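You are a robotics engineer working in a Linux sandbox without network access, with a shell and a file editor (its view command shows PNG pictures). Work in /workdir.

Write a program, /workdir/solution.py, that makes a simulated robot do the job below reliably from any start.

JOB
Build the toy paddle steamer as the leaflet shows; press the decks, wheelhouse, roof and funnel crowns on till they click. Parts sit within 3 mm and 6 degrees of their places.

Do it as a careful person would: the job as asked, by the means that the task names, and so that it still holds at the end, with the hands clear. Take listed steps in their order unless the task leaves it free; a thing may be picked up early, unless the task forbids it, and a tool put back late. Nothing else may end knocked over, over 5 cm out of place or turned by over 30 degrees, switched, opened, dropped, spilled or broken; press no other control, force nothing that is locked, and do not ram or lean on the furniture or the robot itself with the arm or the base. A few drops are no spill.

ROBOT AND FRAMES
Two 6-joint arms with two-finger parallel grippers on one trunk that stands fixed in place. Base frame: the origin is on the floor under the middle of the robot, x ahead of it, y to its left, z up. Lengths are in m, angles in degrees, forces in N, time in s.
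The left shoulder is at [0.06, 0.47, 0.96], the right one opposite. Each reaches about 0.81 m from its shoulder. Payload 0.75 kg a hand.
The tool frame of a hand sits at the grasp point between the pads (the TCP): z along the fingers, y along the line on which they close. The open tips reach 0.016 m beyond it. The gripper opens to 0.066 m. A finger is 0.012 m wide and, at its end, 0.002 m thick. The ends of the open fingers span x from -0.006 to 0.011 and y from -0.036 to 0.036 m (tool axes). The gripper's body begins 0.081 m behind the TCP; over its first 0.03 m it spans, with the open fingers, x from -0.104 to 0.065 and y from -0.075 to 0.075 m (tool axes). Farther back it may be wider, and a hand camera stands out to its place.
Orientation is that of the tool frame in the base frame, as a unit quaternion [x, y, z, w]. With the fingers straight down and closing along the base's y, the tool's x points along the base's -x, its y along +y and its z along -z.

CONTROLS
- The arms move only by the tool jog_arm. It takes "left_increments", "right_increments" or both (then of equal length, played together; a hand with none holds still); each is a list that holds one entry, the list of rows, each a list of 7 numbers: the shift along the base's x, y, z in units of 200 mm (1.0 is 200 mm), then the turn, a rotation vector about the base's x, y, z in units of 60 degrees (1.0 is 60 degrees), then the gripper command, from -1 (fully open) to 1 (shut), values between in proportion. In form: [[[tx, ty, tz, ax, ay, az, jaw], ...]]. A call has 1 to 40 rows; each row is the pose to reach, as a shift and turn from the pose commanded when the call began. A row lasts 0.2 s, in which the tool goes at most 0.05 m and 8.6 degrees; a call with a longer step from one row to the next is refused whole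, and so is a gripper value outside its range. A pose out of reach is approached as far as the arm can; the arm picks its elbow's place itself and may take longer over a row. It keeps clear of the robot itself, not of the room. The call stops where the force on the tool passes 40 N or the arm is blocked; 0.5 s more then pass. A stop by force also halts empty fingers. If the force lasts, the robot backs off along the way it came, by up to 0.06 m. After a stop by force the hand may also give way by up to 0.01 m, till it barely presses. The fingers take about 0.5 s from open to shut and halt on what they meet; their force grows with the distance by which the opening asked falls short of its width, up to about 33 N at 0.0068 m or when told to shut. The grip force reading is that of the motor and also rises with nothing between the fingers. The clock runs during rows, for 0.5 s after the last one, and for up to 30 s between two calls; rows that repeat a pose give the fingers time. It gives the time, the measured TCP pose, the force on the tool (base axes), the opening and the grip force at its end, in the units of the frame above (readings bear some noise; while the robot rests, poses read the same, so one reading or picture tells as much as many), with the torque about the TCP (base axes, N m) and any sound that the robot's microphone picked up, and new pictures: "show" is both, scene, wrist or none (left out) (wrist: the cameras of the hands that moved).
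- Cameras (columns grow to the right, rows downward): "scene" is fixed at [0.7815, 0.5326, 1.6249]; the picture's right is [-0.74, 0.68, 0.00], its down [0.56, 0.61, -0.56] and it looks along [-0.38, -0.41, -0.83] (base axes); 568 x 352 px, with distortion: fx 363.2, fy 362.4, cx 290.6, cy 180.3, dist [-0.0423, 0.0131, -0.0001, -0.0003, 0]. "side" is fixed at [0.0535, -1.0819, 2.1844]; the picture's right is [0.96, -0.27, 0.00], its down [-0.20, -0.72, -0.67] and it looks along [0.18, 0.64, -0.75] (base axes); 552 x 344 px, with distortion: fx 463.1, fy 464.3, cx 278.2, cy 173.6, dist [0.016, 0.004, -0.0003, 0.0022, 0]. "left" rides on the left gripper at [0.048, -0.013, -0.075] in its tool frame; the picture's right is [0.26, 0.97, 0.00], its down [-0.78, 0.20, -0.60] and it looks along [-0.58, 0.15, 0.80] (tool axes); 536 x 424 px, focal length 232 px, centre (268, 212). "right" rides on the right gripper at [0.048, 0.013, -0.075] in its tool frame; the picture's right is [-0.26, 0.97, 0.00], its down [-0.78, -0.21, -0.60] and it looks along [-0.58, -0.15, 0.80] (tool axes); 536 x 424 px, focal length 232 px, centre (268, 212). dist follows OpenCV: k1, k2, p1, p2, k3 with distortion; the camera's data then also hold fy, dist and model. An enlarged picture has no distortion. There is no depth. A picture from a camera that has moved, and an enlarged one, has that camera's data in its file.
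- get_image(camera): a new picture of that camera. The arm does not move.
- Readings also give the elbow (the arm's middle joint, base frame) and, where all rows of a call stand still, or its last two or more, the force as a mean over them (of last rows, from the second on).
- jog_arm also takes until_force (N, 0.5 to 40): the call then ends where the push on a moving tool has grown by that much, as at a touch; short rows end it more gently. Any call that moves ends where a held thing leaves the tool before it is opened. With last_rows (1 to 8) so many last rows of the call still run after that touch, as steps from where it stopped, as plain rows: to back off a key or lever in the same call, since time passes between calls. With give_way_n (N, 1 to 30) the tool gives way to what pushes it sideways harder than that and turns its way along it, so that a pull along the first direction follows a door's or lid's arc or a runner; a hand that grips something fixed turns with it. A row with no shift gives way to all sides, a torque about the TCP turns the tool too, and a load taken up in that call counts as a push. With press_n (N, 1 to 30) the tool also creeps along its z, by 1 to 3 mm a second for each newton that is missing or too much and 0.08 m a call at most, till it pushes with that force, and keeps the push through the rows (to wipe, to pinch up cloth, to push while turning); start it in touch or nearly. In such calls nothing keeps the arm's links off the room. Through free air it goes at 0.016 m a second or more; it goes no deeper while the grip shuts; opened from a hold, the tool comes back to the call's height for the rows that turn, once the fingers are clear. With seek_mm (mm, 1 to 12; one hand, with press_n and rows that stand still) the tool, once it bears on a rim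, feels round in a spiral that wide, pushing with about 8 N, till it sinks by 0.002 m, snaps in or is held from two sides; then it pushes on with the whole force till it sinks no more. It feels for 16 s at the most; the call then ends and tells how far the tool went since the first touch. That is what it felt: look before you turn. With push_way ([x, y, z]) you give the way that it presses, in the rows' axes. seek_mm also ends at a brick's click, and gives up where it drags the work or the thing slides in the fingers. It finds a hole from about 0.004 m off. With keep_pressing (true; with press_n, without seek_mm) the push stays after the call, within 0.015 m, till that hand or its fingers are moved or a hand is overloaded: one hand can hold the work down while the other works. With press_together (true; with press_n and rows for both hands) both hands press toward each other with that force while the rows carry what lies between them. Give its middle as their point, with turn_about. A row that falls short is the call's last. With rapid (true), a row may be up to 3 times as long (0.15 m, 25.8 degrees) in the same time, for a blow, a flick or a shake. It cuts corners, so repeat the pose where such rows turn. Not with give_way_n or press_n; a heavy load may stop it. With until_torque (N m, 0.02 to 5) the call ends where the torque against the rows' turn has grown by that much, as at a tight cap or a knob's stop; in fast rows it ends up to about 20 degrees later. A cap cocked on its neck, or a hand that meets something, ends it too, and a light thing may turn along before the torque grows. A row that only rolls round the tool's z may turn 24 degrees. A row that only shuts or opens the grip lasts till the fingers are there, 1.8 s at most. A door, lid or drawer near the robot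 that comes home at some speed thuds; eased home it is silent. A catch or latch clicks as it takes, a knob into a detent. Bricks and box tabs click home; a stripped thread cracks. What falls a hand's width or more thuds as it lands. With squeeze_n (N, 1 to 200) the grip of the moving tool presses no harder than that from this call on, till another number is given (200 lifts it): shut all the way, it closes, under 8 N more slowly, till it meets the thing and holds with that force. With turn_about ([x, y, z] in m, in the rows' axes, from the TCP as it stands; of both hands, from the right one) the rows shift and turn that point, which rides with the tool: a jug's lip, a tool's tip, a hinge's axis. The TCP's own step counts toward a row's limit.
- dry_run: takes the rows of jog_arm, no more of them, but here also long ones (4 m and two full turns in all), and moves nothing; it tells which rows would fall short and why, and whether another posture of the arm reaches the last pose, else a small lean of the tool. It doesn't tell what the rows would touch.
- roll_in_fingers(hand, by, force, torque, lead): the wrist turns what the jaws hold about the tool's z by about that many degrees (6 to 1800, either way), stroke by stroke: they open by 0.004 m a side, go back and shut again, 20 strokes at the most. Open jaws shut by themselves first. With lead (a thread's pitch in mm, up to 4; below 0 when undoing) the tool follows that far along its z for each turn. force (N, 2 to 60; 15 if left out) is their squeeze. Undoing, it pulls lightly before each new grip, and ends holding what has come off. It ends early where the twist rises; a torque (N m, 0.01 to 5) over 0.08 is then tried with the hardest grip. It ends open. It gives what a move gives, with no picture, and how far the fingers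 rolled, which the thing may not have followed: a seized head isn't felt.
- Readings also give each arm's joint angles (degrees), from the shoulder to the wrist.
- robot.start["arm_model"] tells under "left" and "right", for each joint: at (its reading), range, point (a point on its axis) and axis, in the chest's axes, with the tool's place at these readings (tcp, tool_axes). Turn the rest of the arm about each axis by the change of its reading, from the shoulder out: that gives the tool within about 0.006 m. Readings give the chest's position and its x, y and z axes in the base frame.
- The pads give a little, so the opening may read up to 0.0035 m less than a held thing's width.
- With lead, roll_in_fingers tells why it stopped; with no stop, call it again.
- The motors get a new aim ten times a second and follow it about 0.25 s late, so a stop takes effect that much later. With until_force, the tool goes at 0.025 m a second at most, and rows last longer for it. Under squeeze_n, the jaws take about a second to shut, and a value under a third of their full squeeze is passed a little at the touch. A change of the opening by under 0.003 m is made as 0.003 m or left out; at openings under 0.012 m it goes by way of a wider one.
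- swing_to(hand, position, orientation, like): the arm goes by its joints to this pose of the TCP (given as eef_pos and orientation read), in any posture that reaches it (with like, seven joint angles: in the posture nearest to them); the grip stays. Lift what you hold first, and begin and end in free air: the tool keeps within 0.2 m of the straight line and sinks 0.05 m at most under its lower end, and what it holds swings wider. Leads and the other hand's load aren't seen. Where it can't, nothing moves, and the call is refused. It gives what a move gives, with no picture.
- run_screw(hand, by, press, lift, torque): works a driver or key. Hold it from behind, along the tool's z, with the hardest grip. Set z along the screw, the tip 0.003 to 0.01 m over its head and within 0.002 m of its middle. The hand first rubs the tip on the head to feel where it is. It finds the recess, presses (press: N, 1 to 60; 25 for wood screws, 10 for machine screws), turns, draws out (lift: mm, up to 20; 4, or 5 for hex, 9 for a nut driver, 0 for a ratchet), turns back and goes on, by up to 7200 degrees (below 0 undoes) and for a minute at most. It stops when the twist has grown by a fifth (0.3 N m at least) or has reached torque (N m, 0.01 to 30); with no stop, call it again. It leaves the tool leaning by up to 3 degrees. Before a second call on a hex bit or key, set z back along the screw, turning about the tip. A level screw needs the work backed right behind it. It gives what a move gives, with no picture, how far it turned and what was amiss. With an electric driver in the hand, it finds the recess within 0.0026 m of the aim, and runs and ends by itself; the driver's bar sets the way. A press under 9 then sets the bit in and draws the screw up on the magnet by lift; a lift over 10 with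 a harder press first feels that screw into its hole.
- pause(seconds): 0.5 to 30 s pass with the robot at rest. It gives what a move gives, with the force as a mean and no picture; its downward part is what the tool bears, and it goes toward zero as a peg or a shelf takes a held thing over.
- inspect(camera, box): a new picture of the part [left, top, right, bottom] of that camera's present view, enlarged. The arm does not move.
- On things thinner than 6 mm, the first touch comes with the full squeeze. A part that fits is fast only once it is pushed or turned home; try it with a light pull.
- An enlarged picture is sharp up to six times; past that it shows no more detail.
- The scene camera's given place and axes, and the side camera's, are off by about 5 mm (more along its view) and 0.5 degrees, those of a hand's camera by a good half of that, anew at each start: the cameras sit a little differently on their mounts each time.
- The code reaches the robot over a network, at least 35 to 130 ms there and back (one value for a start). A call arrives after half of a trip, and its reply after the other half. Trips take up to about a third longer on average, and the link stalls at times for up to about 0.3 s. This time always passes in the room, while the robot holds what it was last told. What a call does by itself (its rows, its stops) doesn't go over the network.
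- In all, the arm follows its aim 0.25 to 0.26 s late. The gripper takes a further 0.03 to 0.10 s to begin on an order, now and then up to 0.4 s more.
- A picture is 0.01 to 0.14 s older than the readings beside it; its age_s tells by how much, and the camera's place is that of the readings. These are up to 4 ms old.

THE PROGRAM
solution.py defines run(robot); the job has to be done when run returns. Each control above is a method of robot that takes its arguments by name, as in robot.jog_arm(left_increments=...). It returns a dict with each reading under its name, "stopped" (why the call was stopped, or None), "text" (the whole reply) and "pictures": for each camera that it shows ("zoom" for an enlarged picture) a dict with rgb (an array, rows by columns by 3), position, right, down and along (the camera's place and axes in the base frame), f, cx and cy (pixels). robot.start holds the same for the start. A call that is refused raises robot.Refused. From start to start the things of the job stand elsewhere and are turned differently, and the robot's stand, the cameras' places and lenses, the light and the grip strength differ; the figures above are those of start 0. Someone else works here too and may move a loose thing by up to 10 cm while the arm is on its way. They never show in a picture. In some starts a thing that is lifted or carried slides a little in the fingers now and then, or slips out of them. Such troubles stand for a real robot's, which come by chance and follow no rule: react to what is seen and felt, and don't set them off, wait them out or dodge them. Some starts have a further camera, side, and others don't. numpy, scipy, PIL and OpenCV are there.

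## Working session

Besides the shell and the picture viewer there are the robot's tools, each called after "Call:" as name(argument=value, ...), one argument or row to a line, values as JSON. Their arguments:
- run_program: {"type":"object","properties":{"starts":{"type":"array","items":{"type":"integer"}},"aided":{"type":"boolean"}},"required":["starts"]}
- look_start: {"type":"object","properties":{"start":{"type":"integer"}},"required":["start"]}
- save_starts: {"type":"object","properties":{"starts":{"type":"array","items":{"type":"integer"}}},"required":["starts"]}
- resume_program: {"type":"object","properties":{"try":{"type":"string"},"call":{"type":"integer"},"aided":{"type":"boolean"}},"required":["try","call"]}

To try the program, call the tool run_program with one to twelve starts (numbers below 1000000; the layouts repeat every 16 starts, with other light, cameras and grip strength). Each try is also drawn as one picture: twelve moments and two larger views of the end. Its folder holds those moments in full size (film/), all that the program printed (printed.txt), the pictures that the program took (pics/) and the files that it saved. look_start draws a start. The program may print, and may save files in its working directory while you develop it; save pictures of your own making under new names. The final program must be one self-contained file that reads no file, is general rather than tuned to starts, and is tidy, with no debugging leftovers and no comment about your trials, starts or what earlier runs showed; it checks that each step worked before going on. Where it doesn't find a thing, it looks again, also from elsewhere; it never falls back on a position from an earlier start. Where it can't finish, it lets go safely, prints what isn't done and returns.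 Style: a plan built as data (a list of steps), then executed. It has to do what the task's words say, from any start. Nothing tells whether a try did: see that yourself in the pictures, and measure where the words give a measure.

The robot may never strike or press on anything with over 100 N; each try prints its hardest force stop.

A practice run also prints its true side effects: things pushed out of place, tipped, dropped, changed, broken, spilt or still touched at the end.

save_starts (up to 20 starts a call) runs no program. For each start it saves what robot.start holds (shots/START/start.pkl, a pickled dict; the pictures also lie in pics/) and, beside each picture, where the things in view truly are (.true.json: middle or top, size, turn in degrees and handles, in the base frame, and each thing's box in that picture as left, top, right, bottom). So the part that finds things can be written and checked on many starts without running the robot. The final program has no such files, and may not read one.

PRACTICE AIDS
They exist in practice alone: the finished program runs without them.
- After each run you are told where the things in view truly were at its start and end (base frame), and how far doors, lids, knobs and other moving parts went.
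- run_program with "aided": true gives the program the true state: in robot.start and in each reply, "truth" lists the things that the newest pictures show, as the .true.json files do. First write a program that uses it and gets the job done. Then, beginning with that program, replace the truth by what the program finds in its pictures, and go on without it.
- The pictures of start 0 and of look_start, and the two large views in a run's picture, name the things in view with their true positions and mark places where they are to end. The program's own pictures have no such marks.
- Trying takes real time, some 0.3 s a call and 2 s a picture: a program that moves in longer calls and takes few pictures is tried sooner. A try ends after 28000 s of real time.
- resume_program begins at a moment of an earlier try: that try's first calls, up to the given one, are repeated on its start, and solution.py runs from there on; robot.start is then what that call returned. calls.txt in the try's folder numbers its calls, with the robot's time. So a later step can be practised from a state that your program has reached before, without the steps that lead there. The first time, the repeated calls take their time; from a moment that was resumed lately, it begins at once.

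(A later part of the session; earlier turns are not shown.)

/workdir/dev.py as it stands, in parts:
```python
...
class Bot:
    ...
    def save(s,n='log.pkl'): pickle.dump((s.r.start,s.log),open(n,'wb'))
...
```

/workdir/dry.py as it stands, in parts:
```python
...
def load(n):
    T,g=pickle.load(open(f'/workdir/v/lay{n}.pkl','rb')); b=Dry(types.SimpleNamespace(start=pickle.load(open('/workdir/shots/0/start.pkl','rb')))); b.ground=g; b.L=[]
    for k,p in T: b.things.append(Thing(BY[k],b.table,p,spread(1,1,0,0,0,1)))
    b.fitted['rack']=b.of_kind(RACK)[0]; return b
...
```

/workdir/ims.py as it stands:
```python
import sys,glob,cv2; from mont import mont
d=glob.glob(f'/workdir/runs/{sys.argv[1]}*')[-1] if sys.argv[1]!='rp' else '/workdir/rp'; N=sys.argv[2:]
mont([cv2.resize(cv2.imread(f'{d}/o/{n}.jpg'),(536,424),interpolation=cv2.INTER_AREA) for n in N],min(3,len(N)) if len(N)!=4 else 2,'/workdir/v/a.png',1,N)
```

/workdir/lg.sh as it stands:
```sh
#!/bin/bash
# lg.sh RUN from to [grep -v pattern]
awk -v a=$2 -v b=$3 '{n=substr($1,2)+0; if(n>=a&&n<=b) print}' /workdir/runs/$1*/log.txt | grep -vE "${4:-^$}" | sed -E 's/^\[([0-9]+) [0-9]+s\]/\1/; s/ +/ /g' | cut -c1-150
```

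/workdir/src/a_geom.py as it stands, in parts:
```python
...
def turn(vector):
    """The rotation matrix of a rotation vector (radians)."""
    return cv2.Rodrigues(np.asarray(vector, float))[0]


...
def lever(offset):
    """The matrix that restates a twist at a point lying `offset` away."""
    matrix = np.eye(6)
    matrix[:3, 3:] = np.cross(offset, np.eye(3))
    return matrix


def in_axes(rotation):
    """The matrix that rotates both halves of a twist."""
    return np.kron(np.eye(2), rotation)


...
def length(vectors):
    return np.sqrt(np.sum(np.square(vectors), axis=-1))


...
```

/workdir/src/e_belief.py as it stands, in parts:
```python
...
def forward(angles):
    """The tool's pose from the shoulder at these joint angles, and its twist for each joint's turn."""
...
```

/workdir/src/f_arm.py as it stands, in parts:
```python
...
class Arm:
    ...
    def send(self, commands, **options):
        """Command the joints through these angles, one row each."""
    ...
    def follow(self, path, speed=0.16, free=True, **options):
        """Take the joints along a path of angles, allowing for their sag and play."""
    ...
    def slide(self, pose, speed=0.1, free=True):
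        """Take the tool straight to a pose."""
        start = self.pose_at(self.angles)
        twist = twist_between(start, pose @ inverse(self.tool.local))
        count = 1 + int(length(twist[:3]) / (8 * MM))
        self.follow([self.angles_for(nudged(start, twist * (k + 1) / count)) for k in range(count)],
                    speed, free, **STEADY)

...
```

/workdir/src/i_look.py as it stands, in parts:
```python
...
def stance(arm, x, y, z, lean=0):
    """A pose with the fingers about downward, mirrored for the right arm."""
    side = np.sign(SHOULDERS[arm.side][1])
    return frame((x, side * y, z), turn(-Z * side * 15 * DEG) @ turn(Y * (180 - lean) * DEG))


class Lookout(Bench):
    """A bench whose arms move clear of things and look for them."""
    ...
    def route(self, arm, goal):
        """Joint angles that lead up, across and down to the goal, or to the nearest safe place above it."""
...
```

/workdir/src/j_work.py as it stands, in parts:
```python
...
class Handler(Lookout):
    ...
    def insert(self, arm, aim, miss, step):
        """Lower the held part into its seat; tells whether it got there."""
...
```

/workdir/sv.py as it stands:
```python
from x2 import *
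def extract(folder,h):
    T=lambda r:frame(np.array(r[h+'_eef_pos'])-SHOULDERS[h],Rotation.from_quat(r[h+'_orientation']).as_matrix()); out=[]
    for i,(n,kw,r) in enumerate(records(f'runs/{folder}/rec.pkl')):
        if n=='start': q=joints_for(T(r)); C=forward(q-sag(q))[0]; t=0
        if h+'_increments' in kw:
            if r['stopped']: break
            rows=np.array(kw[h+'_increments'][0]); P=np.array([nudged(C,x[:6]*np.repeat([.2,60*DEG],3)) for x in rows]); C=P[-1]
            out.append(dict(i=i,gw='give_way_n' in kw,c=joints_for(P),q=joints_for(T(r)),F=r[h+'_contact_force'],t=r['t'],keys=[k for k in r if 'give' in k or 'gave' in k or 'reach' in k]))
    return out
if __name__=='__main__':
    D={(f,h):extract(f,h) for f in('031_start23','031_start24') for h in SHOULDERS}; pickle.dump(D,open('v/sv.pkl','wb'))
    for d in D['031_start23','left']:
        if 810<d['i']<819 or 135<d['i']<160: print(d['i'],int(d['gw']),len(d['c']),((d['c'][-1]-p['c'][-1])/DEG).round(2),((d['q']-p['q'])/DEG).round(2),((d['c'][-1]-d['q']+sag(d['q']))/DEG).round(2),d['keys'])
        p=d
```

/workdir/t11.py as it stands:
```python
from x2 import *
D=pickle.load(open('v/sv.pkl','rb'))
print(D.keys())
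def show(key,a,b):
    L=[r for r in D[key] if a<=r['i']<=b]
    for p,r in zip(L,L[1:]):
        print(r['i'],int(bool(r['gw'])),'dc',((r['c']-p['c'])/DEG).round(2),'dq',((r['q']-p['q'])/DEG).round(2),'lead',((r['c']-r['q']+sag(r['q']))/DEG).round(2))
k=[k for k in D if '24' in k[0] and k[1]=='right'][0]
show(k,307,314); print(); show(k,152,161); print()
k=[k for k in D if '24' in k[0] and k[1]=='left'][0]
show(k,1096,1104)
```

```bash
cd /workdir && sed -i "s/(r\['c'\]-p\['c'\])/(r['c'][-1]-p['c'][-1])/; s/(r\['c'\]-r\['q'\]/(r['c'][-1]-r['q']/" t11.py && python t11.py
```

```text
dict_keys([('031_start23', 'left'), ('031_start23', 'right'), ('031_start24', 'left'), ('031_start24', 'right')])
310 1 dc [ 0.02  0.66 -1.04  0.06 -0.51  0.88] dq [ 0.01  0.84 -0.45  0.13 -0.19  0.03] lead [-0.38  1.26 -1.12  0.24  0.16  0.2 ]
311 1 dc [-0.01  1.51  1.39  0.03 -1.92  0.03] dq [-0.03  1.35  0.69  0.12 -2.02  0.09] lead [-0.35  1.43 -0.42  0.15  0.26  0.15]
312 1 dc [ 0.02  0.17 -1.05 -0.16 -0.14  0.01] dq [-0.01  0.25 -0.26 -0.11 -0.33  0.05] lead [-0.32  1.35 -1.21  0.1   0.46  0.11]
313 1 dc [ 0.03  0.03  1.06  0.03  0.24 -0.01] dq [-0.03  0.06  0.56  0.11  0.15 -0.11] lead [-0.27  1.31 -0.71  0.02  0.54  0.21]
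314 1 dc [ 0.48 -0.03 -1.14 -0.04 -0.04  0.04] dq [ 0.03  0.01 -0.44 -0.12  0.06  0.1 ] lead [ 0.19  1.26 -1.41  0.1   0.45  0.14]

155 1 dc [-0.57  0.38  0.44  0.09 -1.01  0.04] dq [ 0.03  0.34  0.34 -0.22 -0.94  0.35] lead [-0.42  0.85  0.86  0.11 -0.62  0.28]
156 1 dc [-0.06  0.13  0.09  0.22 -0.19 -0.62] dq [-0.07  0.12  0.9   0.31 -1.01  0.09] lead [-0.41  0.86  0.03  0.01  0.21 -0.43]
157 1 dc [-0.01  0.07 -1.32 -0.02  0.5  -0.16] dq [-0.14 -0.03 -0.61  0.07  0.61 -0.41] lead [-0.27  0.97 -0.67 -0.07  0.11 -0.18]
159 1 dc [ 0.54  0.08  1.27 -0.21 -0.64  0.79] dq [-0.    0.09  0.02 -0.1  -0.24  0.22] lead [ 0.27  0.96  0.58 -0.19 -0.29  0.39]
160 1 dc [ 0.07  0.15  0.07 -0.03 -0.17 -0.  ] dq [-0.    0.08  0.23 -0.03 -0.31  0.05] lead [ 0.34  1.02  0.42 -0.19 -0.15  0.34]
161 1 dc [ 0.06  0.11 -0.07 -0.02  0.02 -0.05] dq [ 0.17 -0.    0.12 -0.14 -0.13  0.25] lead [ 0.23  1.14  0.22 -0.07  0.01  0.03]

1098 1 dc [ 0.07  3.66  1.11  0.1  -2.6  -0.33] dq [ 0.03  2.17  0.61  0.32 -2.65 -0.49] lead [-0.22  1.34 -0.89 -0.06  0.6  -0.1 ]
1100 1 dc [ 0.53  0.77 -0.13 -0.28 -0.63  0.02] dq [-0.03  1.   -0.1  -0.06 -0.13 -0.02] lead [ 0.33  1.12 -0.93 -0.28  0.09 -0.06]
1101 1 dc [ 0.03  0.77 -0.07 -0.03 -1.1  -0.01] dq [ 0.02  0.7   0.03 -0.06 -1.05 -0.1 ] lead [ 0.34  1.2  -1.03 -0.26  0.03  0.03]
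1102 1 dc [ 0.01  0.14 -0.57 -0.02 -0.27  0.09] dq [-0.    0.27 -0.52 -0.06 -0.32 -0.09] lead [ 0.35  1.06 -1.07 -0.21  0.09  0.21]
1103 1 dc [ 0.01 -1.51  0.93  0.02 -0.13  0.3 ] dq [ 0.14 -0.03  0.05 -0.31 -0.05  0.42] lead [ 0.23 -0.42 -0.19  0.12  0.01  0.09]
1104 1 dc [-0.57 -0.02  0.17  0.24 -0.05 -0.66] dq [-0.07 -0.    0.39  0.37 -0.2  -0.4 ] lead [-0.27 -0.43 -0.41 -0.01  0.16 -0.17]
```

```bash
cd /workdir && sed -i "s/F=r\[h+'_contact_force'\],/F=r[h+'_contact_force'],M=r[h+'_moment'],text=r['text'],/" sv.py && python sv.py >/dev/null; cat > t11.py <<'E'
from x2 import *
D=pickle.load(open('v/sv.pkl','rb'))
def tl(r): return -(forward(r['q'])[1].T@np.r_[r['F'],r['M']])/STIFFNESS
def lead(r): return r['c'][-1]-r['q']+sag(r['q'])
def show(key,a,b):
    L=[r for r in D[key] if a<=r['i']<=b]
    for p,r in zip(L,L[1:]):
        print(r['i'],int(bool(r['gw'])),len(r['c']),'dq',((r['q']-p['q'])/DEG).round(2),'true',(tl(r)/DEG).round(2),'ikerr',((lead(r)-tl(r))/DEG).round(2),((forward(r['q'])[1]@(lead(r)-tl(r)))/U).round(1))
if __name__=='__main__':
    k=('031_start24','right')
    show(k,305,314); print(); show(k,149,161); print()
    k=('031_start24','left')
    show(k,1096,1104)
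    print([r for r in D[k] if r['i']==1103][0]['text'])
E
python t11.py
```

```text
308 1 3 dq [-0.02  1.51  1.61  0.03 -3.29 -0.38] true [-0.07  0.    0.01 -0.02  0.03 -0.1 ] ikerr [-0.32  1.43 -0.53  0.32  0.45 -0.55] [  1.4  -3.7 -12.9  -1.2   0.6   0.1]
310 1 2 dq [ 0.01  0.84 -0.45  0.13 -0.19  0.03] true [-0.27 -0.03 -0.27 -0.04 -1.44  0.04] ikerr [-0.1   1.29 -0.85  0.27  1.6   0.16] [ -1.3  -4.7 -10.6  -1.8   1.   -0.4]
311 1 3 dq [-0.03  1.35  0.69  0.12 -2.02  0.09] true [-0.47  0.12  0.07 -0.04 -0.01  0.15] ikerr [ 0.12  1.31 -0.49  0.19  0.27  0.  ] [ -2.6  -1.7 -11.6  -0.9   0.6   0. ]
312 1 2 dq [-0.01  0.25 -0.26 -0.11 -0.33  0.05] true [-0.35  0.04 -0.05 -0.03 -0.41  0.05] ikerr [ 0.02  1.31 -1.16  0.13  0.87  0.06] [-0.9 -0.8 -8.3 -0.9  0.5 -0.1]
313 1 2 dq [-0.03  0.06  0.56  0.11  0.15 -0.11] true [-0.06  0.03 -0.05  0.03 -0.3   0.14] ikerr [-0.2   1.28 -0.67 -0.02  0.84  0.07] [  0.8  -4.1 -10.8  -1.3   0.5  -0.3]
314 1 2 dq [ 0.03  0.01 -0.44 -0.12  0.06  0.1 ] true [ 0.28 -0.14 -0.35  0.   -1.47  0.03] ikerr [-0.09  1.4  -1.06  0.1   1.92  0.11] [ -1.2  -5.4 -10.9  -2.1   0.9  -0.3]

151 0 37 dq [  9.26  21.09 -46.04  -9.79  22.35 223.63] true [ 0.38 -0.02 -0.31  0.04 -1.56  0.3 ] ikerr [-0.2   0.81  0.16 -0.24  1.16  0.17] [-2.3 -7.1 -8.5 -1.8  1.2 -0.5]
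153 1 3 dq [-0.01  2.31  1.49 -0.43 -4.05  0.64] true [-0.67  0.12  0.15 -0.09  0.41  0.08] ikerr [ 0.85  0.69  0.6  -0.12 -0.96  0.51] [-7.1  4.1 -9.4 -0.2  0.2  0.5]
155 1 2 dq [ 0.03  0.34  0.34 -0.22 -0.94  0.35] true [0.35 0.1  0.08 0.09 0.04 0.11] ikerr [-0.77  0.75  0.78  0.02 -0.66  0.18] [  2.2  -8.3 -11.   -0.6   0.6  -0.8]
156 1 2 dq [-0.07  0.12  0.9   0.31 -1.01  0.09] true [ 0.12  0.06  0.12  0.03  0.4  -0.19] ikerr [-0.53  0.8  -0.09 -0.02 -0.18 -0.24] [ 2.7 -4.6 -7.2 -0.4  0.4 -0.3]
157 1 2 dq [-0.14 -0.03 -0.61  0.07  0.61 -0.41] true [-0.19 -0.09 -0.34 -0.09 -1.45  0.12] ikerr [-0.09  1.06 -0.32  0.01  1.56 -0.3 ] [-3.7 -6.  -8.7 -1.8  1.4 -0. ]
159 1 2 dq [-0.    0.09  0.02 -0.1  -0.24  0.22] true [0.19 0.17 0.16 0.09 0.24 0.19] ikerr [ 0.08  0.79  0.42 -0.28 -0.53  0.2 ] [-1.9 -2.2 -9.4 -0.6  0.3  0.1]
160 1 2 dq [-0.    0.08  0.23 -0.03 -0.31  0.05] true [-0.78  0.21  0.18 -0.09  0.31  0.27] ikerr [ 1.13  0.81  0.24 -0.11 -0.46  0.06] [-9.1  5.7 -8.9 -0.5  0.3  1.2]
161 1 2 dq [ 0.17 -0.    0.12 -0.14 -0.13  0.25] true [ 0.49  0.19  0.14  0.11  0.12 -0.03] ikerr [-0.25  0.94  0.08 -0.17 -0.11  0.06] [ 0.1 -4.3 -9.3 -0.8  0.5 -0.2]

1098 1 3 dq [ 0.03  2.17  0.61  0.32 -2.65 -0.49] true [-0.25  0.09  0.03 -0.05 -0.14 -0.23] ikerr [ 0.02  1.25 -0.93 -0.01  0.74  0.12] [-0.6  0.6 -7.1  0.5  0.9 -0.1]
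1100 1 2 dq [-0.03  1.   -0.1  -0.06 -0.13 -0.02] true [-0.13  0.07 -0.09 -0.01 -0.66 -0.06] ikerr [ 0.46  1.06 -0.83 -0.27  0.74  0.  ] [ 0.8  3.4 -5.8  0.3  0.9  0.6]
1101 1 2 dq [ 0.02  0.7   0.03 -0.06 -1.05 -0.1 ] true [ 0.01 -0.01 -0.2   0.   -0.95 -0.29] ikerr [ 0.33  1.21 -0.83 -0.26  0.99  0.32] [-1.   3.2 -7.2  0.5  1.3  0.2]
1102 1 2 dq [-0.    0.27 -0.52 -0.06 -0.32 -0.09] true [ 0.33  0.04 -0.18  0.09 -0.88 -0.04] ikerr [ 0.02  1.02 -0.9  -0.3   0.97  0.24] [-1.4  0.1 -5.3  0.4  1.1 -0. ]
1103 1 2 dq [ 0.14 -0.03  0.05 -0.31 -0.05  0.42] true [ 0.37 -0.04  0.24  0.05  1.25 -0.1 ] ikerr [-0.14 -0.38 -0.43  0.07 -1.23  0.19] [ 6.7 -5.1  5.5 -1.  -1.8 -0.4]
1104 1 2 dq [-0.07 -0.    0.39  0.37 -0.2  -0.4 ] true [ 0.18 -0.05  0.22  0.01  1.07 -0.24] ikerr [-0.46 -0.38 -0.63 -0.02 -0.91  0.07] [ 5.4 -7.9  6.4 -1.  -1.7 -0.6]
t: 1236.6
left_eef_pos: [0.5157, 0.2233, 0.7633]
left_orientation: [-0.018, 0.999, 0.01, 0.024]
left_contact_force: [3.2, -2.3, -1.9]
left_moment: [-0.03, -0.02, -0.02]
left_opening: 0.0289
left_grasp_force: 0.0
left_joint angles: [29.4, 46.5, 0.0, 75.9, -2.9, 55.9, 33.0]
left_elbow: [0.285, 0.343, 1.123]
right_eef_pos: [0.3004, -0.4047, 1.0006]
right_orientation: [-0.134, 0.99, -0.03, 0.029]
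right_contact_force: [-0.1, 0.4, -1.9]
right_moment: [0.01, -0.03, -0.06]
right_opening: 0.0286
right_grasp_force: 0.0
right_joint angles: [18.4, -21.4, 0.0, 123.2, -4.1, 75.6, 3.9]
right_elbow: [0.0091, -0.4869, 1.2609]
left joints allow a turn about the tool's z of: [200.0, -140.0]
chest position: [-0.0002, 0.0, 0.9599]
chest axes: [[1.0, 0.0, 0.0], [0.0, 1.0, 0.0], [0.0, 0.0, 1.0]]
```

```bash
cd /workdir && cat plot.py | head -20; cat > t12.py <<'E'
from t11 import *
from plot import *
k=('031_start24','right'); L=D[k]
rows=[]
lean=np.zeros(6)
for p,r in zip(L,L[1:]):
    c=np.vstack([p['c'][-1:],r['c']]); dq=r['q']-p['q']
    rows.append([r['i'],r['gw'],len(r['c']),*(lead(r)/DEG),*(dq/DEG),length(np.array(r['F']))])
A=np.array(rows); np.save('v/A.npy',A)
W,H=1800,260; im=np.full((3*H,W,3),255,np.uint8); A=A[(A[:,0]>60)&(A[:,0]<620)]
for n,j in enumerate((1,2,4)):
    for v in(-1,0,1): cv2.line(im,(0,n*H+H//2-v*60),(W,n*H+H//2-v*60),(200,200,200) if v else (90,90,90))
    for x,a in enumerate(A):
        X_=int(x*W/len(A)); col=(0,0,255) if a[9+j]>.08 else (255,0,0) if a[9+j]<-.08 else (150,150,150)
        y=n*H+H//2-int(np.clip(a[3+j],-2.1,2.1)*60)
        if a[1]: cv2.circle(im,(X_,y),2,col,-1)
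        elif a[2]>3: cv2.line(im,(X_,n*H),(X_,n*H+H),(170,255,170)); cv2.circle(im,(X_,y),4,col,1)
        if n==0 and x%15==0: cv2.putText(im,str(int(a[0])),(X_,12),0,.4,(0,0,0))
cv2.imwrite('v/a.png',im)
E
python t12.py
```

```text
import numpy as np,cv2
C=[(0,0,255),(0,160,0),(255,0,0),(0,160,200),(200,0,200),(160,160,0),(0,0,0),(120,120,120)]
def plot(Y,X=None,w=460,h=300,title='',dots=False):
    Y=np.asarray(Y,float); Y=Y.reshape(len(Y),-1); X=np.arange(len(Y)) if X is None else np.asarray(X,float)
    im=np.full((h,w,3),255,np.uint8); lo,hi=np.nanmin(Y),np.nanmax(Y)+1e-9
    px=40+(X-X.min())/(np.ptp(X)+1e-9)*(w-50)
    for v in np.linspace(lo,hi,5):
        y=int(h-20-(v-lo)/(hi-lo)*(h-40)); cv2.line(im,(40,y),(w-10,y),(220,220,220)); cv2.putText(im,f'{v:.2f}',(0,y+4),0,0.35,(0,0,0))
    for k in range(Y.shape[1]):
        p=np.c_[px,h-20-(Y[:,k]-lo)/(hi-lo)*(h-40)]; p=p[np.isfinite(p[:,1])].astype(np.int32)
        if dots: [cv2.circle(im,tuple(map(int,a)),2,C[k%8],-1) for a in p]
        else: cv2.polylines(im,[p],False,C[k%8],1,cv2.LINE_AA)
    cv2.putText(im,f'{title}  x {X.min():.2f}..{X.max():.2f}',(45,12),0,0.4,(0,0,0)); return im
```

View /workdir/v/a.png

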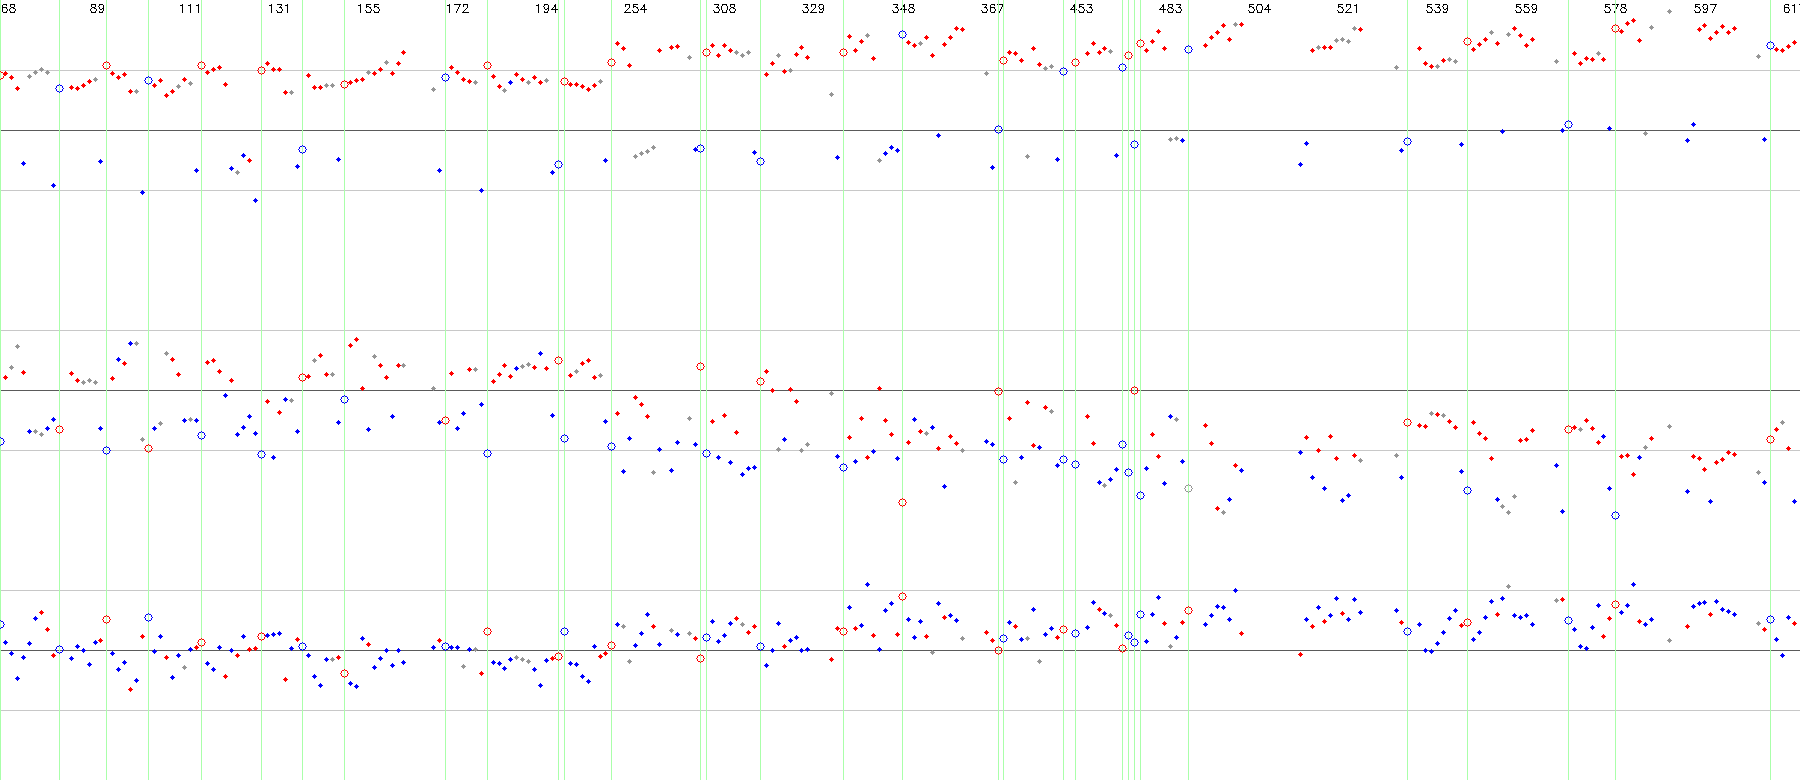

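```bash
cd /workdir && cat > t13.py <<'E'
from t11 import *
R=[];
for k,L in D.items():
  for o,p,r in zip(L,L[1:],L[2:]):
    d0,d1=(p['q']-o['q'])/DEG,(r['q']-p['q'])/DEG
    if not(r['gw'] and p['gw']): continue
    J=[1,2,4]
    if (d0[J]*d1[J]>0).all() and (abs(d0[J])>.1).all() and (abs(d1[J])>.1).all() and abs(lead(r)[1])<2.1*DEG and abs(lead(r)-lead(p))[1]<.6*DEG:
        e=lead(r)-lead(p); Jq=forward(r['q'])[1]; Rz=in_axes(turn(-Z*r['q'][0]))
        e2=e.copy(); e2[[0,3,5]]=0
        R.append([r['i'],len(r['c']),*(e[J]/DEG),*((Rz@Jq@e2)/U)[[0,2,4]],*((Rz@Jq@(r['c'][-1]-p['c'][-1]))/U)[[0,1,2,4]]])
R=np.array(R); print(len(R)); print('mean',R.mean(0).round(2)); print('std',R.std(0).round(2)); print(np.corrcoef(R[:,1:].T).round(2))
print(R[np.argsort(-abs(R[:,5]))[:14]].round(2))
E
python t13.py
```

```text
59
mean [482.31   2.27   0.04  -0.09   0.09   0.14   0.03   0.04  -0.16  -0.26  -6.76  -0.01]
std [233.66   0.58   0.13   0.23   0.27   0.67   1.     0.2    0.58   3.4    6.86   0.16]
[[ 1.    0.01  0.14 -0.26  0.07 -0.18 -0.17 -0.43 -0.05 -0.64  0.06]
 [ 0.01  1.   -0.63  0.58 -0.14 -0.51  0.69  0.01 -0.24  0.03  0.08]
 [ 0.14 -0.63  1.   -0.84 -0.44 -0.34 -0.37  0.08  0.08 -0.04 -0.15]
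 [-0.26  0.58 -0.84  1.   -0.04  0.23  0.75 -0.1  -0.07  0.09  0.11]
 [ 0.07 -0.14 -0.44 -0.04  1.    0.63 -0.64  0.03  0.11 -0.05  0.03]
 [-0.18 -0.51 -0.34  0.23  0.63  1.   -0.41 -0.09  0.19  0.02  0.09]
 [-0.17  0.69 -0.37  0.75 -0.64 -0.41  1.   -0.04 -0.15  0.09  0.02]
 [-0.43  0.01  0.08 -0.1   0.03 -0.09 -0.04  1.    0.07  0.67 -0.33]
 [-0.05 -0.24  0.08 -0.07  0.11  0.19 -0.15  0.07  1.    0.01 -0.05]
 [-0.64  0.03 -0.04  0.09 -0.05  0.02  0.09  0.67  0.01  1.   -0.11]
 [ 0.06  0.08 -0.15  0.11  0.03  0.09  0.02 -0.33 -0.05 -0.11  1.  ]]
[[539.     2.    -0.25  -0.01  -0.46   2.38   1.92  -0.71   0.15   4.57  -6.79   0.  ]
 [156.     2.     0.01  -0.82   0.83   1.79   3.79   0.01  -0.35   0.14  -1.78   0.13]
 [516.     2.     0.03   0.19   0.11  -1.7   -1.16   0.33  -0.67  -4.41  -9.51   0.1 ]
 [930.     2.    -0.03  -0.14  -0.02   1.17   0.74  -0.19   0.89   0.71  -5.55  -0.09]
 [977.     2.    -0.11  -0.11  -0.11   1.14   1.58  -0.33  -0.29  -5.03  -6.99   0.15]
 [750.     4.    -0.01  -0.24   0.22   1.     0.86  -0.03  -2.38   0.49 -34.84  -0.1 ]
 [378.     3.     0.04  -0.04  -0.25   0.96  -0.18  -0.24  -0.53  -0.09 -17.09   0.1 ]
 [597.     2.     0.2   -0.03   0.21  -0.84  -1.76   0.34   0.99  -0.02  -5.01  -0.17]
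 [410.     2.    -0.01  -0.19   0.2    0.84   0.55  -0.    -0.03  -0.16  -1.42  -0.16]
 [120.     2.     0.22  -0.45   0.27   0.83   0.08   0.04   0.73  -5.89  -4.11  -0.12]
 [459.     2.     0.16  -0.45   0.42   0.82   0.55   0.12   0.15   4.74  -6.37   0.13]
 [763.     2.     0.24  -0.01   0.1   -0.77  -2.49   0.33   0.16  -0.84  -3.76  -0.27]
 [483.     3.     0.17  -0.37   0.3    0.73   0.13   0.09  -0.76   0.25  -9.46   0.24]
 [601.     2.     0.08  -0.19   0.03   0.71   0.26  -0.09  -0.    -5.64  -3.54   0.02]]
```

```bash
cd /workdir && cat > t14.py <<'E'
from t11 import *
import re
FREE={}
for f in('031_start23','031_start24'):
    FREE[f]={int(l[1:].split()[0]) for l in open(f'runs/{f}/log.txt') if 'approach' in l}; 
    FREE[f,0]={int(l[1:].split()[0]) for l in open(f'runs/{f}/log.txt') if ' down' in l or ' push' in l}
S=[]
for (f,h),L in D.items():
    L=[r for r in L if f[-1]=='4' or r['i']<810]
    S.append([(r['c']+sag(r['q']),r['q'],r['i'] in FREE[f],r['i'] in FREE[f,0] or len(r['c'])==1,(lever(forward(r['q'])[0][:3,:3]@PINCH)@forward(r['q'])[1])[:3]) for r in L])
def sim(play,gain,big=.9):
    E=[];Q=[]
    for L in S:
        off=np.zeros(6); q=L[0][1]
        for c,qn,fine,touch,J in L[1:]:
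            p=q.copy(); lean=np.zeros(6)
            for row in c:
                n=np.clip(p,row-off-play,row-off+play); lean=np.where(n!=p,np.sign(n-p),lean); p=n
            if fine: E.append(J@(qn-p)); Q.append(qn-p)
            if not touch:
                lead=c[-1]-off-qn; far=length(qn-q)>10*DEG
                lean=np.where((abs(qn-q)>.05*DEG)&~far,np.sign(qn-q),lean*far)
                miss=np.where(lean!=0,lead-lean*play,lead-np.clip(lead,-play,play))
                off+=(big if far else gain)*miss
            q=qn
    E=np.array(E)/MM; return np.sqrt((E[:,:2]**2).sum(1).mean()),np.median(length(E[:,:2])),E[:,2].std(),np.array(Q).std(0)/DEG
for g in(.3,.5,.7,.85,1): print(g,*sim(PLAY,g))
for j in range(6):
    for k in(0,.5,.7,.85,1,1.15):
        P=PLAY.copy(); P[j]*=k; r=sim(P,.7); print(j,k,'%.2f %.2f %.2f %.3f'%(*r[:3],r[3][j]),end=' | ')
    print()
E
python t14.py; cat runs/031_start2*/log.txt | grep approach | awk '{gsub(/[\[\]]/," "); s+=$6*$6+$7*$7; n++} END{print sqrt(s/n), n}'
```

```text
0.3 1.2339779430857543 0.88237584376234 1.2857297625297834 [0.085 0.171 0.273 0.159 0.288 0.21 ]
0.5 1.2332082283879968 0.847107137550028 1.2875001057282487 [0.08  0.168 0.282 0.165 0.297 0.22 ]
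0.7 1.2436758135223922 0.8444460138605289 1.29241011975954 [0.079 0.169 0.293 0.175 0.312 0.228]
0.85 1.2664339999258405 0.8467349981551819 1.3146822568873124 [0.079 0.173 0.303 0.183 0.326 0.235]
1 1.302583462270445 0.8727902894973292 1.3417918669326225 [0.079 0.179 0.314 0.192 0.343 0.242]
0 0 3.01 1.63 1.29 0.301 | 0 0.5 1.92 1.30 1.29 0.172 | 0 0.7 1.56 1.11 1.29 0.125 | 0 0.85 1.36 0.96 1.29 0.096 | 0 1 1.24 0.84 1.29 0.079 | 0 1.15 1.24 0.80 1.29 0.080 | 
1 0 2.09 1.04 6.12 0.649 | 1 0.5 1.45 0.91 3.26 0.349 | 1 0.7 1.30 0.88 2.22 0.244 | 1 0.85 1.24 0.85 1.59 0.186 | 1 1 1.24 0.84 1.29 0.169 | 1 1.15 1.29 0.87 1.40 0.187 | 
2 0 3.13 1.76 2.61 0.496 | 2 0.5 1.80 1.18 1.56 0.314 | 2 0.7 1.42 0.99 1.32 0.281 | 2 0.85 1.26 0.91 1.26 0.279 | 2 1 1.24 0.84 1.29 0.293 | 2 1.15 1.31 0.89 1.39 0.308 | 
3 0 1.22 0.84 1.29 0.178 | 3 0.5 1.23 0.83 1.29 0.171 | 3 0.7 1.23 0.84 1.29 0.171 | 3 0.85 1.24 0.84 1.29 0.173 | 3 1 1.24 0.84 1.29 0.175 | 3 1.15 1.25 0.85 1.29 0.178 | 
4 0 1.28 0.87 1.30 0.292 | 4 0.5 1.23 0.82 1.29 0.292 | 4 0.7 1.23 0.82 1.29 0.298 | 4 0.85 1.23 0.84 1.29 0.305 | 4 1 1.24 0.84 1.29 0.312 | 4 1.15 1.26 0.87 1.29 0.320 | 
5 0 1.24 0.84 1.29 0.356 | 5 0.5 1.24 0.84 1.29 0.258 | 5 0.7 1.24 0.84 1.29 0.237 | 5 0.85 1.24 0.84 1.29 0.229 | 5 1 1.24 0.84 1.29 0.228 | 5 1.15 1.24 0.85 1.29 0.234 | 
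1.48649 635
```

```bash
cd /workdir && ls old old/*/ | head -60; grep -n "give_way" -r old x1.py t*.py dev.py 2>/dev/null | cut -c1-220 | head -20
```

```text
old:
src_ctx2
src_ctx4a
src_ctx5a
src_ctx5b

old/src_ctx2/:
a_geom.py
b_solids.py
d_sight.py
e_belief.py

old/src_ctx4a/:
__pycache__
a_geom.py
b_solids.py
c_parts.py
d_sight.py
e_belief.py
f_arm.py
g2_search.py
g_bench.py
h_plan.py

old/src_ctx5a/:
__pycache__
a_geom.py
b_solids.py
c_parts.py
d_sight.py
e_belief.py
f_arm.py
g2_search.py
g_bench.py
h_plan.py

old/src_ctx5b/:
__pycache__
a_geom.py
b_solids.py
c_parts.py
d_sight.py
e_belief.py
f_arm.py
g2_search.py
g_bench.py
h_plan.py
i_look.py
j_work.py
old/src_ctx5b/f_arm.py:11:STEADY = dict(give_way_n=30)                                    # the arm tracks small steps best this way
old/src_ctx5a/f_arm.py:11:STEADY = dict(give_way_n=30)                                    # the arm tracks small steps best this way
old/src_ctx4a/f_arm.py:11:STEADY = dict(give_way_n=30)                                    # the arm tracks small steps best this way
```

```bash
cd /workdir && rm -rf runs/028* runs/029* runs/030* && cat > solution.py <<'E'
import sys; sys.path.insert(0,'/workdir')
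from x2 import *
def run(robot):
    b=Lookout(robot); arm=b.arms[1]; rnd=np.random.default_rng(1); out={}
    modes={'gw2':(2,STEADY),'gw1':(1,STEADY),'gw6':(6,STEADY),'gwramp':(-4,STEADY),'plain2':(2,{}),'plain6':(6,{}),'uf':(2,dict(until_force=40)),'gwroll':(0,STEADY),'plainroll':(0,{})}
    for rep,(x,y) in enumerate(((.42,.1),(.35,.35),(.5,.3))):
      for name,(n,opt) in modes.items():
        arm.follow(b.route(arm,stance(arm,x,y,.95))); arm.slide(at(z=-15)@arm.tool.pose); arm.slide(at(z=-5)@arm.tool.pose)
        for k in range(10):
            dq=np.array([.15,.25,.25,.1,-.5,.2])*DEG*rnd.uniform(.6,1.4,6); dq[4]=-dq[1]-dq[2]
            c=arm.command+dq; q=arm.angles.copy()
            rows=[c]*n if n>0 else list(np.linspace(arm.command,c,1-n)[1:]) if n else [c+np.r_[0,0,0,0,0,-2*DEG],c,c]
            arm.send(rows,**opt)
            if k>1: out.setdefault(name,[]).append(np.r_[(in_axes(turn(-Z*q[0]))@forward(q)[1]@(arm.angles-q-dq))/U,(arm.angles-q-dq)/DEG])
    for k,v in out.items():
        v=np.array(v); print(k,v.std(0).round(2),np.round([np.corrcoef(v[1:,j],v[:-1,j])[0,1] for j in range(3)],1))
E
```

```text
(no output)
```

Call:
run_program(
  starts=[7,24],
)

```text
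start 7: the program ran to its end; ended at 425 s after 351 calls; force stops 0; side effects: none; picture: runs/032_start7/film.png
truly, at the start (base frame, m): boat hull middle [0.467, 0.041, 0.758], turned -91.0 degrees; ballast bar middle [0.54, 0.149, 0.741], turned 88.0 degrees; clockwork motor middle [0.31, 0.111, 0.744], turned -151.0 degrees; paddle wheel middle [0.37, -0.023, 0.758], turned -74.0 degrees; deck pillar middle [0.421, 0.4, 0.754], turned -17.0 degrees; deck pillar middle [0.395, 0.156, 0.754], turned -79.0 degrees; deck pillar middle [0.256, 0.369, 0.754], turned 18.0 degrees; deck pillar middle [0.554, 0.069, 0.754], turned 136.0 degrees; boat funnel middle [0.364, 0.045, 0.756], turned 171.0 degrees; boat funnel middle [0.555, 0.006, 0.756], turned 166.0 degrees; boat saloon middle [0.442, 0.327, 0.747], turned -88.0 degrees; boat mast middle [0.372, 0.383, 0.785], turned -90.0 degrees; boat flag middle [0.294, 0.368, 0.743], turned 72.0 degrees; life ring middle [0.373, 0.253, 0.763], turned -90.0 degrees; main deck middle [0.514, 0.385, 0.743], turned 98.0 degrees; funnel crown middle [0.553, -0.429, 0.741], turned -112.0 degrees
truly, at the end (base frame, m): boat hull middle [0.467, 0.041, 0.758], turned -91.0 degrees; ballast bar middle [0.54, 0.149, 0.741], turned 88.0 degrees; clockwork motor middle [0.31, 0.111, 0.744], turned -151.0 degrees; paddle wheel middle [0.37, -0.023, 0.758], turned -74.0 degrees; deck pillar middle [0.421, 0.4, 0.754], turned -17.0 degrees; deck pillar middle [0.395, 0.156, 0.754], turned -79.0 degrees; deck pillar middle [0.256, 0.369, 0.754], turned 18.0 degrees; deck pillar middle [0.554, 0.069, 0.754], turned 136.0 degrees; boat funnel middle [0.364, 0.045, 0.756], turned 171.0 degrees; boat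 funnel middle [0.555, 0.006, 0.756], turned 166.0 degrees; boat saloon middle [0.442, 0.327, 0.747], turned -88.0 degrees; boat mast middle [0.372, 0.383, 0.785], turned -90.0 degrees; boat flag middle [0.294, 0.368, 0.743], turned 72.0 degrees; life ring middle [0.373, 0.253, 0.763], turned -90.0 degrees; main deck middle [0.514, 0.385, 0.743], turned 98.0 degrees; funnel crown middle [0.553, -0.429, 0.741], turned -112.0 degrees
gw2 [0.69 0.66 1.14 0.19 0.18 0.2  0.11 0.1  0.24 0.2  0.22 0.17] [ 0.1 -0.2 -0.2]
gw1 [0.34 0.64 0.66 0.16 0.1  0.17 0.1  0.12 0.16 0.17 0.17 0.16] [-0.3  0.  -0.4]
gw6 [0.38 0.65 0.72 0.19 0.09 0.21 0.09 0.1  0.16 0.2  0.15 0.21] [-0.5 -0.4 -0.4]
gwramp [0.31 0.67 0.44 0.16 0.08 0.17 0.07 0.08 0.13 0.17 0.14 0.15] [-0.5 -0.2 -0.4]
plain2 [0.41 1.05 0.92 0.17 0.15 0.16 0.13 0.13 0.17 0.18 0.17 0.19] [-0.4 -0.4 -0.4]
plain6 [0.5  0.91 0.82 0.15 0.17 0.16 0.1  0.14 0.2  0.16 0.2  0.15] [-0.3 -0.3 -0.3]
uf [0.68 0.78 0.78 0.19 0.12 0.18 0.1  0.13 0.2  0.2  0.14 0.2 ] [-0.3 -0.3 -0.3]
gwroll [0.79 0.65 1.03 0.15 0.27 0.16 0.09 0.13 0.14 0.16 0.21 0.17] [-0.4 -0.2 -0.3]
plainroll [0.97 0.95 1.3  0.13 0.32 0.2  0.15 0.17 0.18 0.14 0.23 0.21] [-0.5 -0.3 -0.4]

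start 24: the program ran to its end; ended at 421 s after 351 calls; force stops 0; side effects: none; picture: runs/032_start24/film.png
truly, at the start (base frame, m): boat hull middle [0.503, -0.08, 0.762], turned -85.0 degrees; ballast bar middle [0.339, 0.041, 0.745], turned 92.0 degrees; clockwork motor middle [0.365, -0.225, 0.748], turned 170.0 degrees; paddle wheel middle [0.398, -0.07, 0.761], turned -71.0 degrees; deck pillar middle [0.325, 0.316, 0.758], turned 150.0 degrees; deck pillar middle [0.464, 0.113, 0.758], turned -101.0 degrees; deck pillar middle [0.304, 0.096, 0.758], turned 12.0 degrees; deck pillar middle [0.38, 0.074, 0.758], turned 89.0 degrees; boat funnel middle [0.44, -0.378, 0.76], turned -77.0 degrees; boat funnel middle [0.376, -0.166, 0.76], turned 161.0 degrees; boat saloon middle [0.463, 0.282, 0.751], turned 87.0 degrees; boat mast middle [0.406, 0.287, 0.789], turned -90.0 degrees; boat flag middle [0.578, 0.078, 0.747], turned -72.0 degrees; life ring middle [0.407, 0.157, 0.767], turned -90.0 degrees; main deck middle [0.542, 0.22, 0.746], turned -96.0 degrees; funnel crown middle [0.372, -0.34, 0.744], turned 56.0 degrees
truly, at the end (base frame, m): boat hull middle [0.503, -0.08, 0.762], turned -85.0 degrees; ballast bar middle [0.339, 0.041, 0.745], turned 92.0 degrees; clockwork motor middle [0.365, -0.225, 0.748], turned 170.0 degrees; paddle wheel middle [0.398, -0.07, 0.761], turned -71.0 degrees; deck pillar middle [0.325, 0.316, 0.758], turned 150.0 degrees; deck pillar middle [0.464, 0.113, 0.758], turned -101.0 degrees; deck pillar middle [0.304, 0.096, 0.758], turned 12.0 degrees; deck pillar middle [0.38, 0.074, 0.758], turned 89.0 degrees; boat funnel middle [0.44, -0.378, 0.76], turned -77.0 degrees;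 boat funnel middle [0.376, -0.166, 0.76], turned 161.0 degrees; boat saloon middle [0.463, 0.282, 0.751], turned 87.0 degrees; boat mast middle [0.406, 0.287, 0.789], turned -90.0 degrees; boat flag middle [0.578, 0.078, 0.747], turned -72.0 degrees; life ring middle [0.407, 0.157, 0.767], turned -90.0 degrees; main deck middle [0.542, 0.22, 0.746], turned -96.0 degrees; funnel crown middle [0.372, -0.34, 0.744], turned 56.0 degrees
gw2 [0.35 0.58 0.47 0.18 0.14 0.17 0.11 0.11 0.19 0.19 0.22 0.17] [-0.4 -0.2 -0.4]
gw1 [0.45 0.63 0.5  0.14 0.17 0.16 0.09 0.12 0.12 0.15 0.16 0.14] [-0.3 -0.4 -0.4]
gw6 [0.47 0.62 0.72 0.15 0.14 0.19 0.09 0.12 0.19 0.16 0.18 0.17] [-0.4 -0.1 -0.4]
gwramp [0.57 0.64 0.72 0.14 0.11 0.19 0.07 0.09 0.2  0.15 0.16 0.22] [-0.4 -0.2 -0.2]
plain2 [0.47 0.79 0.8  0.16 0.16 0.17 0.12 0.13 0.18 0.17 0.22 0.16] [-0.5 -0.2 -0.5]
plain6 [0.41 0.65 0.81 0.15 0.18 0.16 0.08 0.13 0.17 0.16 0.2  0.14] [-0.4 -0.1 -0.2]
uf [0.56 0.59 0.84 0.16 0.15 0.15 0.08 0.12 0.24 0.17 0.25 0.11] [-0.3 -0.4 -0.3]
gwroll [0.43 0.58 1.01 0.13 0.18 0.15 0.09 0.13 0.19 0.14 0.23 0.17] [-0.6 -0.  -0.6]
plainroll [0.58 0.65 1.01 0.11 0.21 0.19 0.11 0.11 0.14 0.11 0.17 0.19] [-0.5 -0.2 -0.5]
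```

```bash
cd /workdir && ./lg.sh 031_start23 810 826; python ims.py 031_start23 812 814 821
```

```text
810 look hull 0.78 d0.4/0.2; life ring 0.59 d0.4/1.5
810 PLACED life ring life ring q 0.59 [-0.3 0.1 0. -0.1 1.5 -0. ]
810 LEG flag -> flag left cost 14.6 tilt 9/10 skew 0 pinch [ 0. -0. 10.] spare [6. 6.] [0.3 0.38] [ 0.3 -0.07] real 1101
812 look flag 0.82 d0.3/0.2
813 approach 15 2 [-2.9 0.7 -0.4]
814 approach 15 0.7 [ 2.5 -0.2 2.3]
815 approach 15 0 [-1.3 0.2 -1.3]
816 look flag 0.81 d0.3/0.1
818 approach 0 2 [ 0.7 -2.8 3.8]
819 approach 0 0.7 [ 0.4 -1.7 1.6]
820 approach 0 0 [ 0.4 -1.5 1.6]
821 approach 0 0 [ 0.8 -1.5 1.4]
822 approach 0 0 [ 0.9 -1.1 1.3]
823 look flag 0.10 d0.2/0.0
824 grip 18.4 12.8
825 MISHAP the fingers did not close on the flag
826 MISHAP no flag is to be seen[ WARN:0@0.017] global loadsave.cpp:275 findDecoder imread_('/workdir/runs/031_start23/o/814.jpg'): can't open/read file: check file path/integrity
Traceback (most recent call last):
  File "/workdir/ims.py", line 3, in <module>
    mont([cv2.resize(cv2.imread(f'{d}/o/{n}.jpg'),(536,424),interpolation=cv2.INTER_AREA) for n in N],min(3,len(N)) if len(N)!=4 else 2,'/workdir/v/a.png',1,N)
          ~~~~~~~~~~^^^^^^^^^^^^^^^^^^^^^^^^^^^^^^^^^^^^^^^^^^^^^^^^^^^^^^^^^^^^^^^^^^^^^
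cv2.error: OpenCV(4.12.0) /io/opencv/modules/imgproc/src/resize.cpp:4208: error: (-215:Assertion failed) !ssize.empty() in function 'resize'
```

View /workdir/v/a.png

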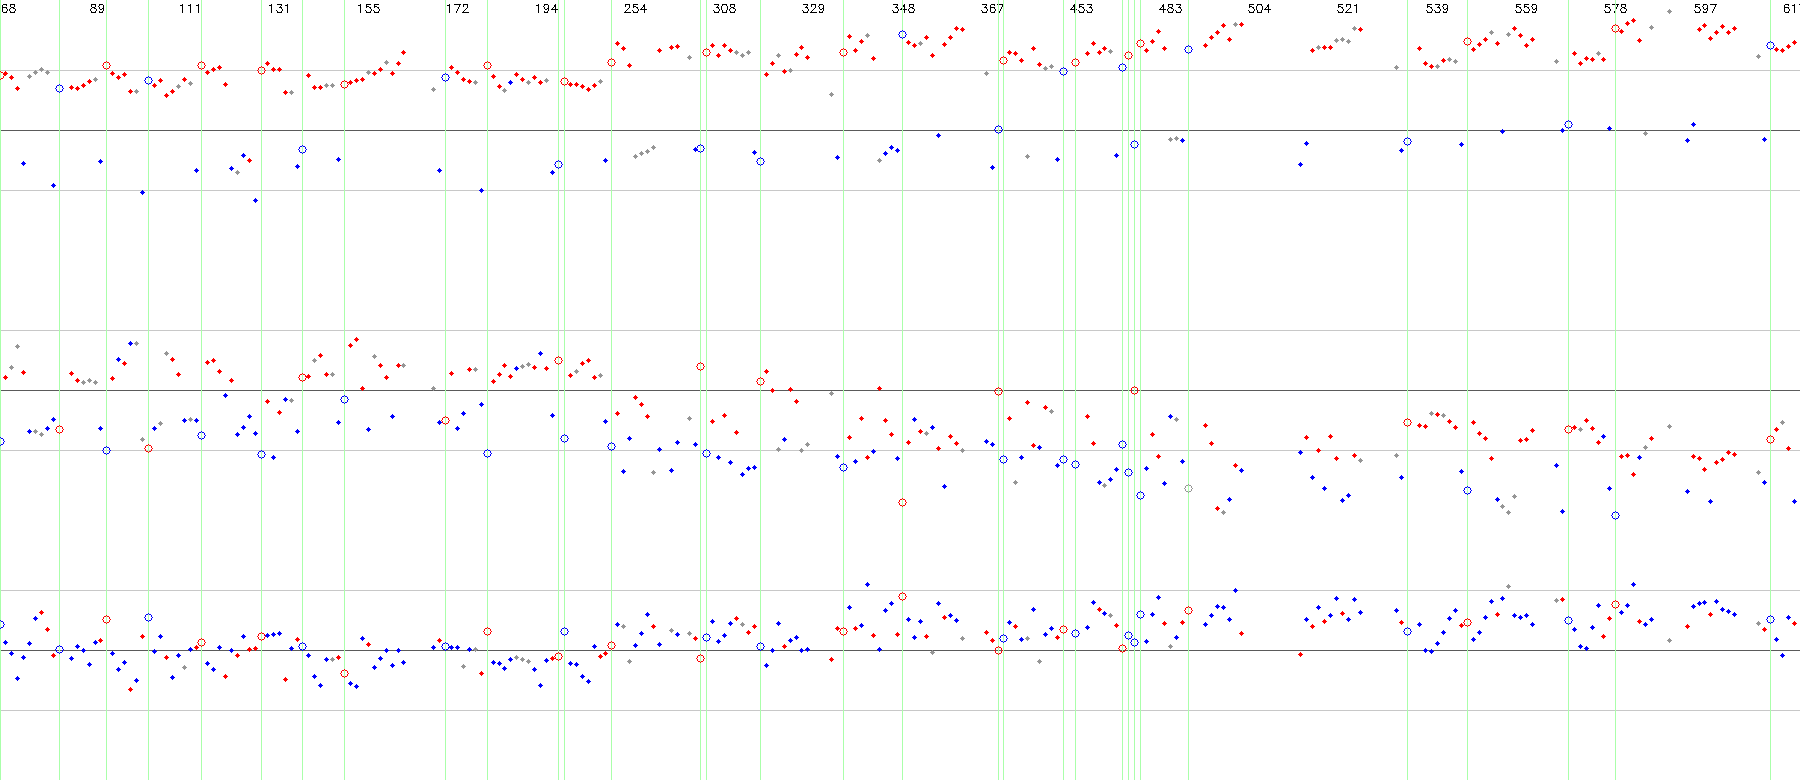

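```bash
cd /workdir && python ims.py 031_start23 812 816 823; python - <<'E'
from t11 import *
L=[r for r in D['031_start23','left'] if 809<=r['i']<=824]
for p,r in zip(L,L[1:]):
    print(r['i'],len(r['c']),'dc',((r['c'][-1]-p['c'][-1])/DEG).round(2),'dq',((r['q']-p['q'])/DEG).round(2),'lead',(lead(r)/DEG).round(2),r['F'])
print(r['q']/DEG)
E
```

```text
811 22 dc [ 46.14 -42.38  85.95   5.5  -21.36 -52.61] dq [ 46.47 -42.84  83.36   5.65 -20.65 -52.46] lead [ 0.17  0.12 -0.58 -0.11  0.3  -0.25] [2.6, -1.2, -0.7]
813 3 dc [ 0.25  5.66  0.35 -0.8  -4.38  1.28] dq [ 0.45  4.76  0.47 -1.   -4.26  1.45] lead [-0.02  1.07 -0.75  0.09  0.16 -0.42] [0.5, 0.2, 0.7]
814 2 dc [-0.71 -1.56 -0.85  0.47 -0.35 -0.99] dq [-0.06 -0.52 -0.32  0.45 -0.28 -0.57] lead [-0.67  0.02 -1.28  0.11  0.11 -0.85] [0.6, 0.1, -1.3]
815 2 dc [-0.05  1.78  0.87 -0.27 -0.12 -0.04] dq [-0.16  0.73  0.17 -0.07 -0.08 -0.2 ] lead [-0.56  1.08 -0.59 -0.1   0.06 -0.69] [0.4, 0.9, 0.9]
817 2 dc [ 0.7   0.89  0.04 -0.19 -1.05  0.82] dq [-0.    1.09  0.02  0.04 -0.97  0.01] lead [ 0.14  0.88 -0.59 -0.33 -0.02  0.12] [-0.7, -1.6, 0.5]
818 2 dc [ 0.05  1.4   0.02 -0.24 -1.63  0.31] dq [-0.21  0.82  0.03 -0.81 -1.77  0.3 ] lead [ 0.4   1.48 -0.6   0.24  0.13  0.13] [-1.3, -4.0, 8.4]
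819 2 dc [ 0.15  0.42 -0.01  0.37 -0.23  0.11] dq [ 0.12  0.44  0.02  0.16 -0.31  0.23] lead [ 0.43  1.47 -0.63  0.46  0.21  0.01] [0.1, -3.4, 10.9]
820 2 dc [ 0.08  0.22 -0.04  0.09 -0.04 -0.01] dq [ 0.04 -0.01  0.01  0.01 -0.01  0.03] lead [ 0.47  1.7  -0.68  0.53  0.18 -0.03] [-0.6, -1.9, 12.6]
821 2 dc [ 0.06  0.14 -0.05  0.09 -0.03 -0.04] dq [-0.    0.03 -0.    0.05 -0.14  0.07] lead [ 0.54  1.8  -0.73  0.57  0.28 -0.13] [0.5, -2.4, 16.1]
822 2 dc [ 0.06  0.12 -0.05  0.06  0.11 -0.53] dq [ 0.05  0.19 -0.29  0.1   0.46  0.07] lead [ 0.55  1.74 -0.49  0.52 -0.08 -0.72] [0.3, -3.0, 16.8]
824 1 dc [0. 0. 0. 0. 0. 0.] dq [-0.01  0.01  0.02 -0.05 -0.04 -0.31] lead [ 0.56  1.73 -0.51  0.58 -0.04 -0.42] [-0.8, -3.2, 17.6]
[-18.507  19.498  43.816  -4.539  35.684 -10.816]
```

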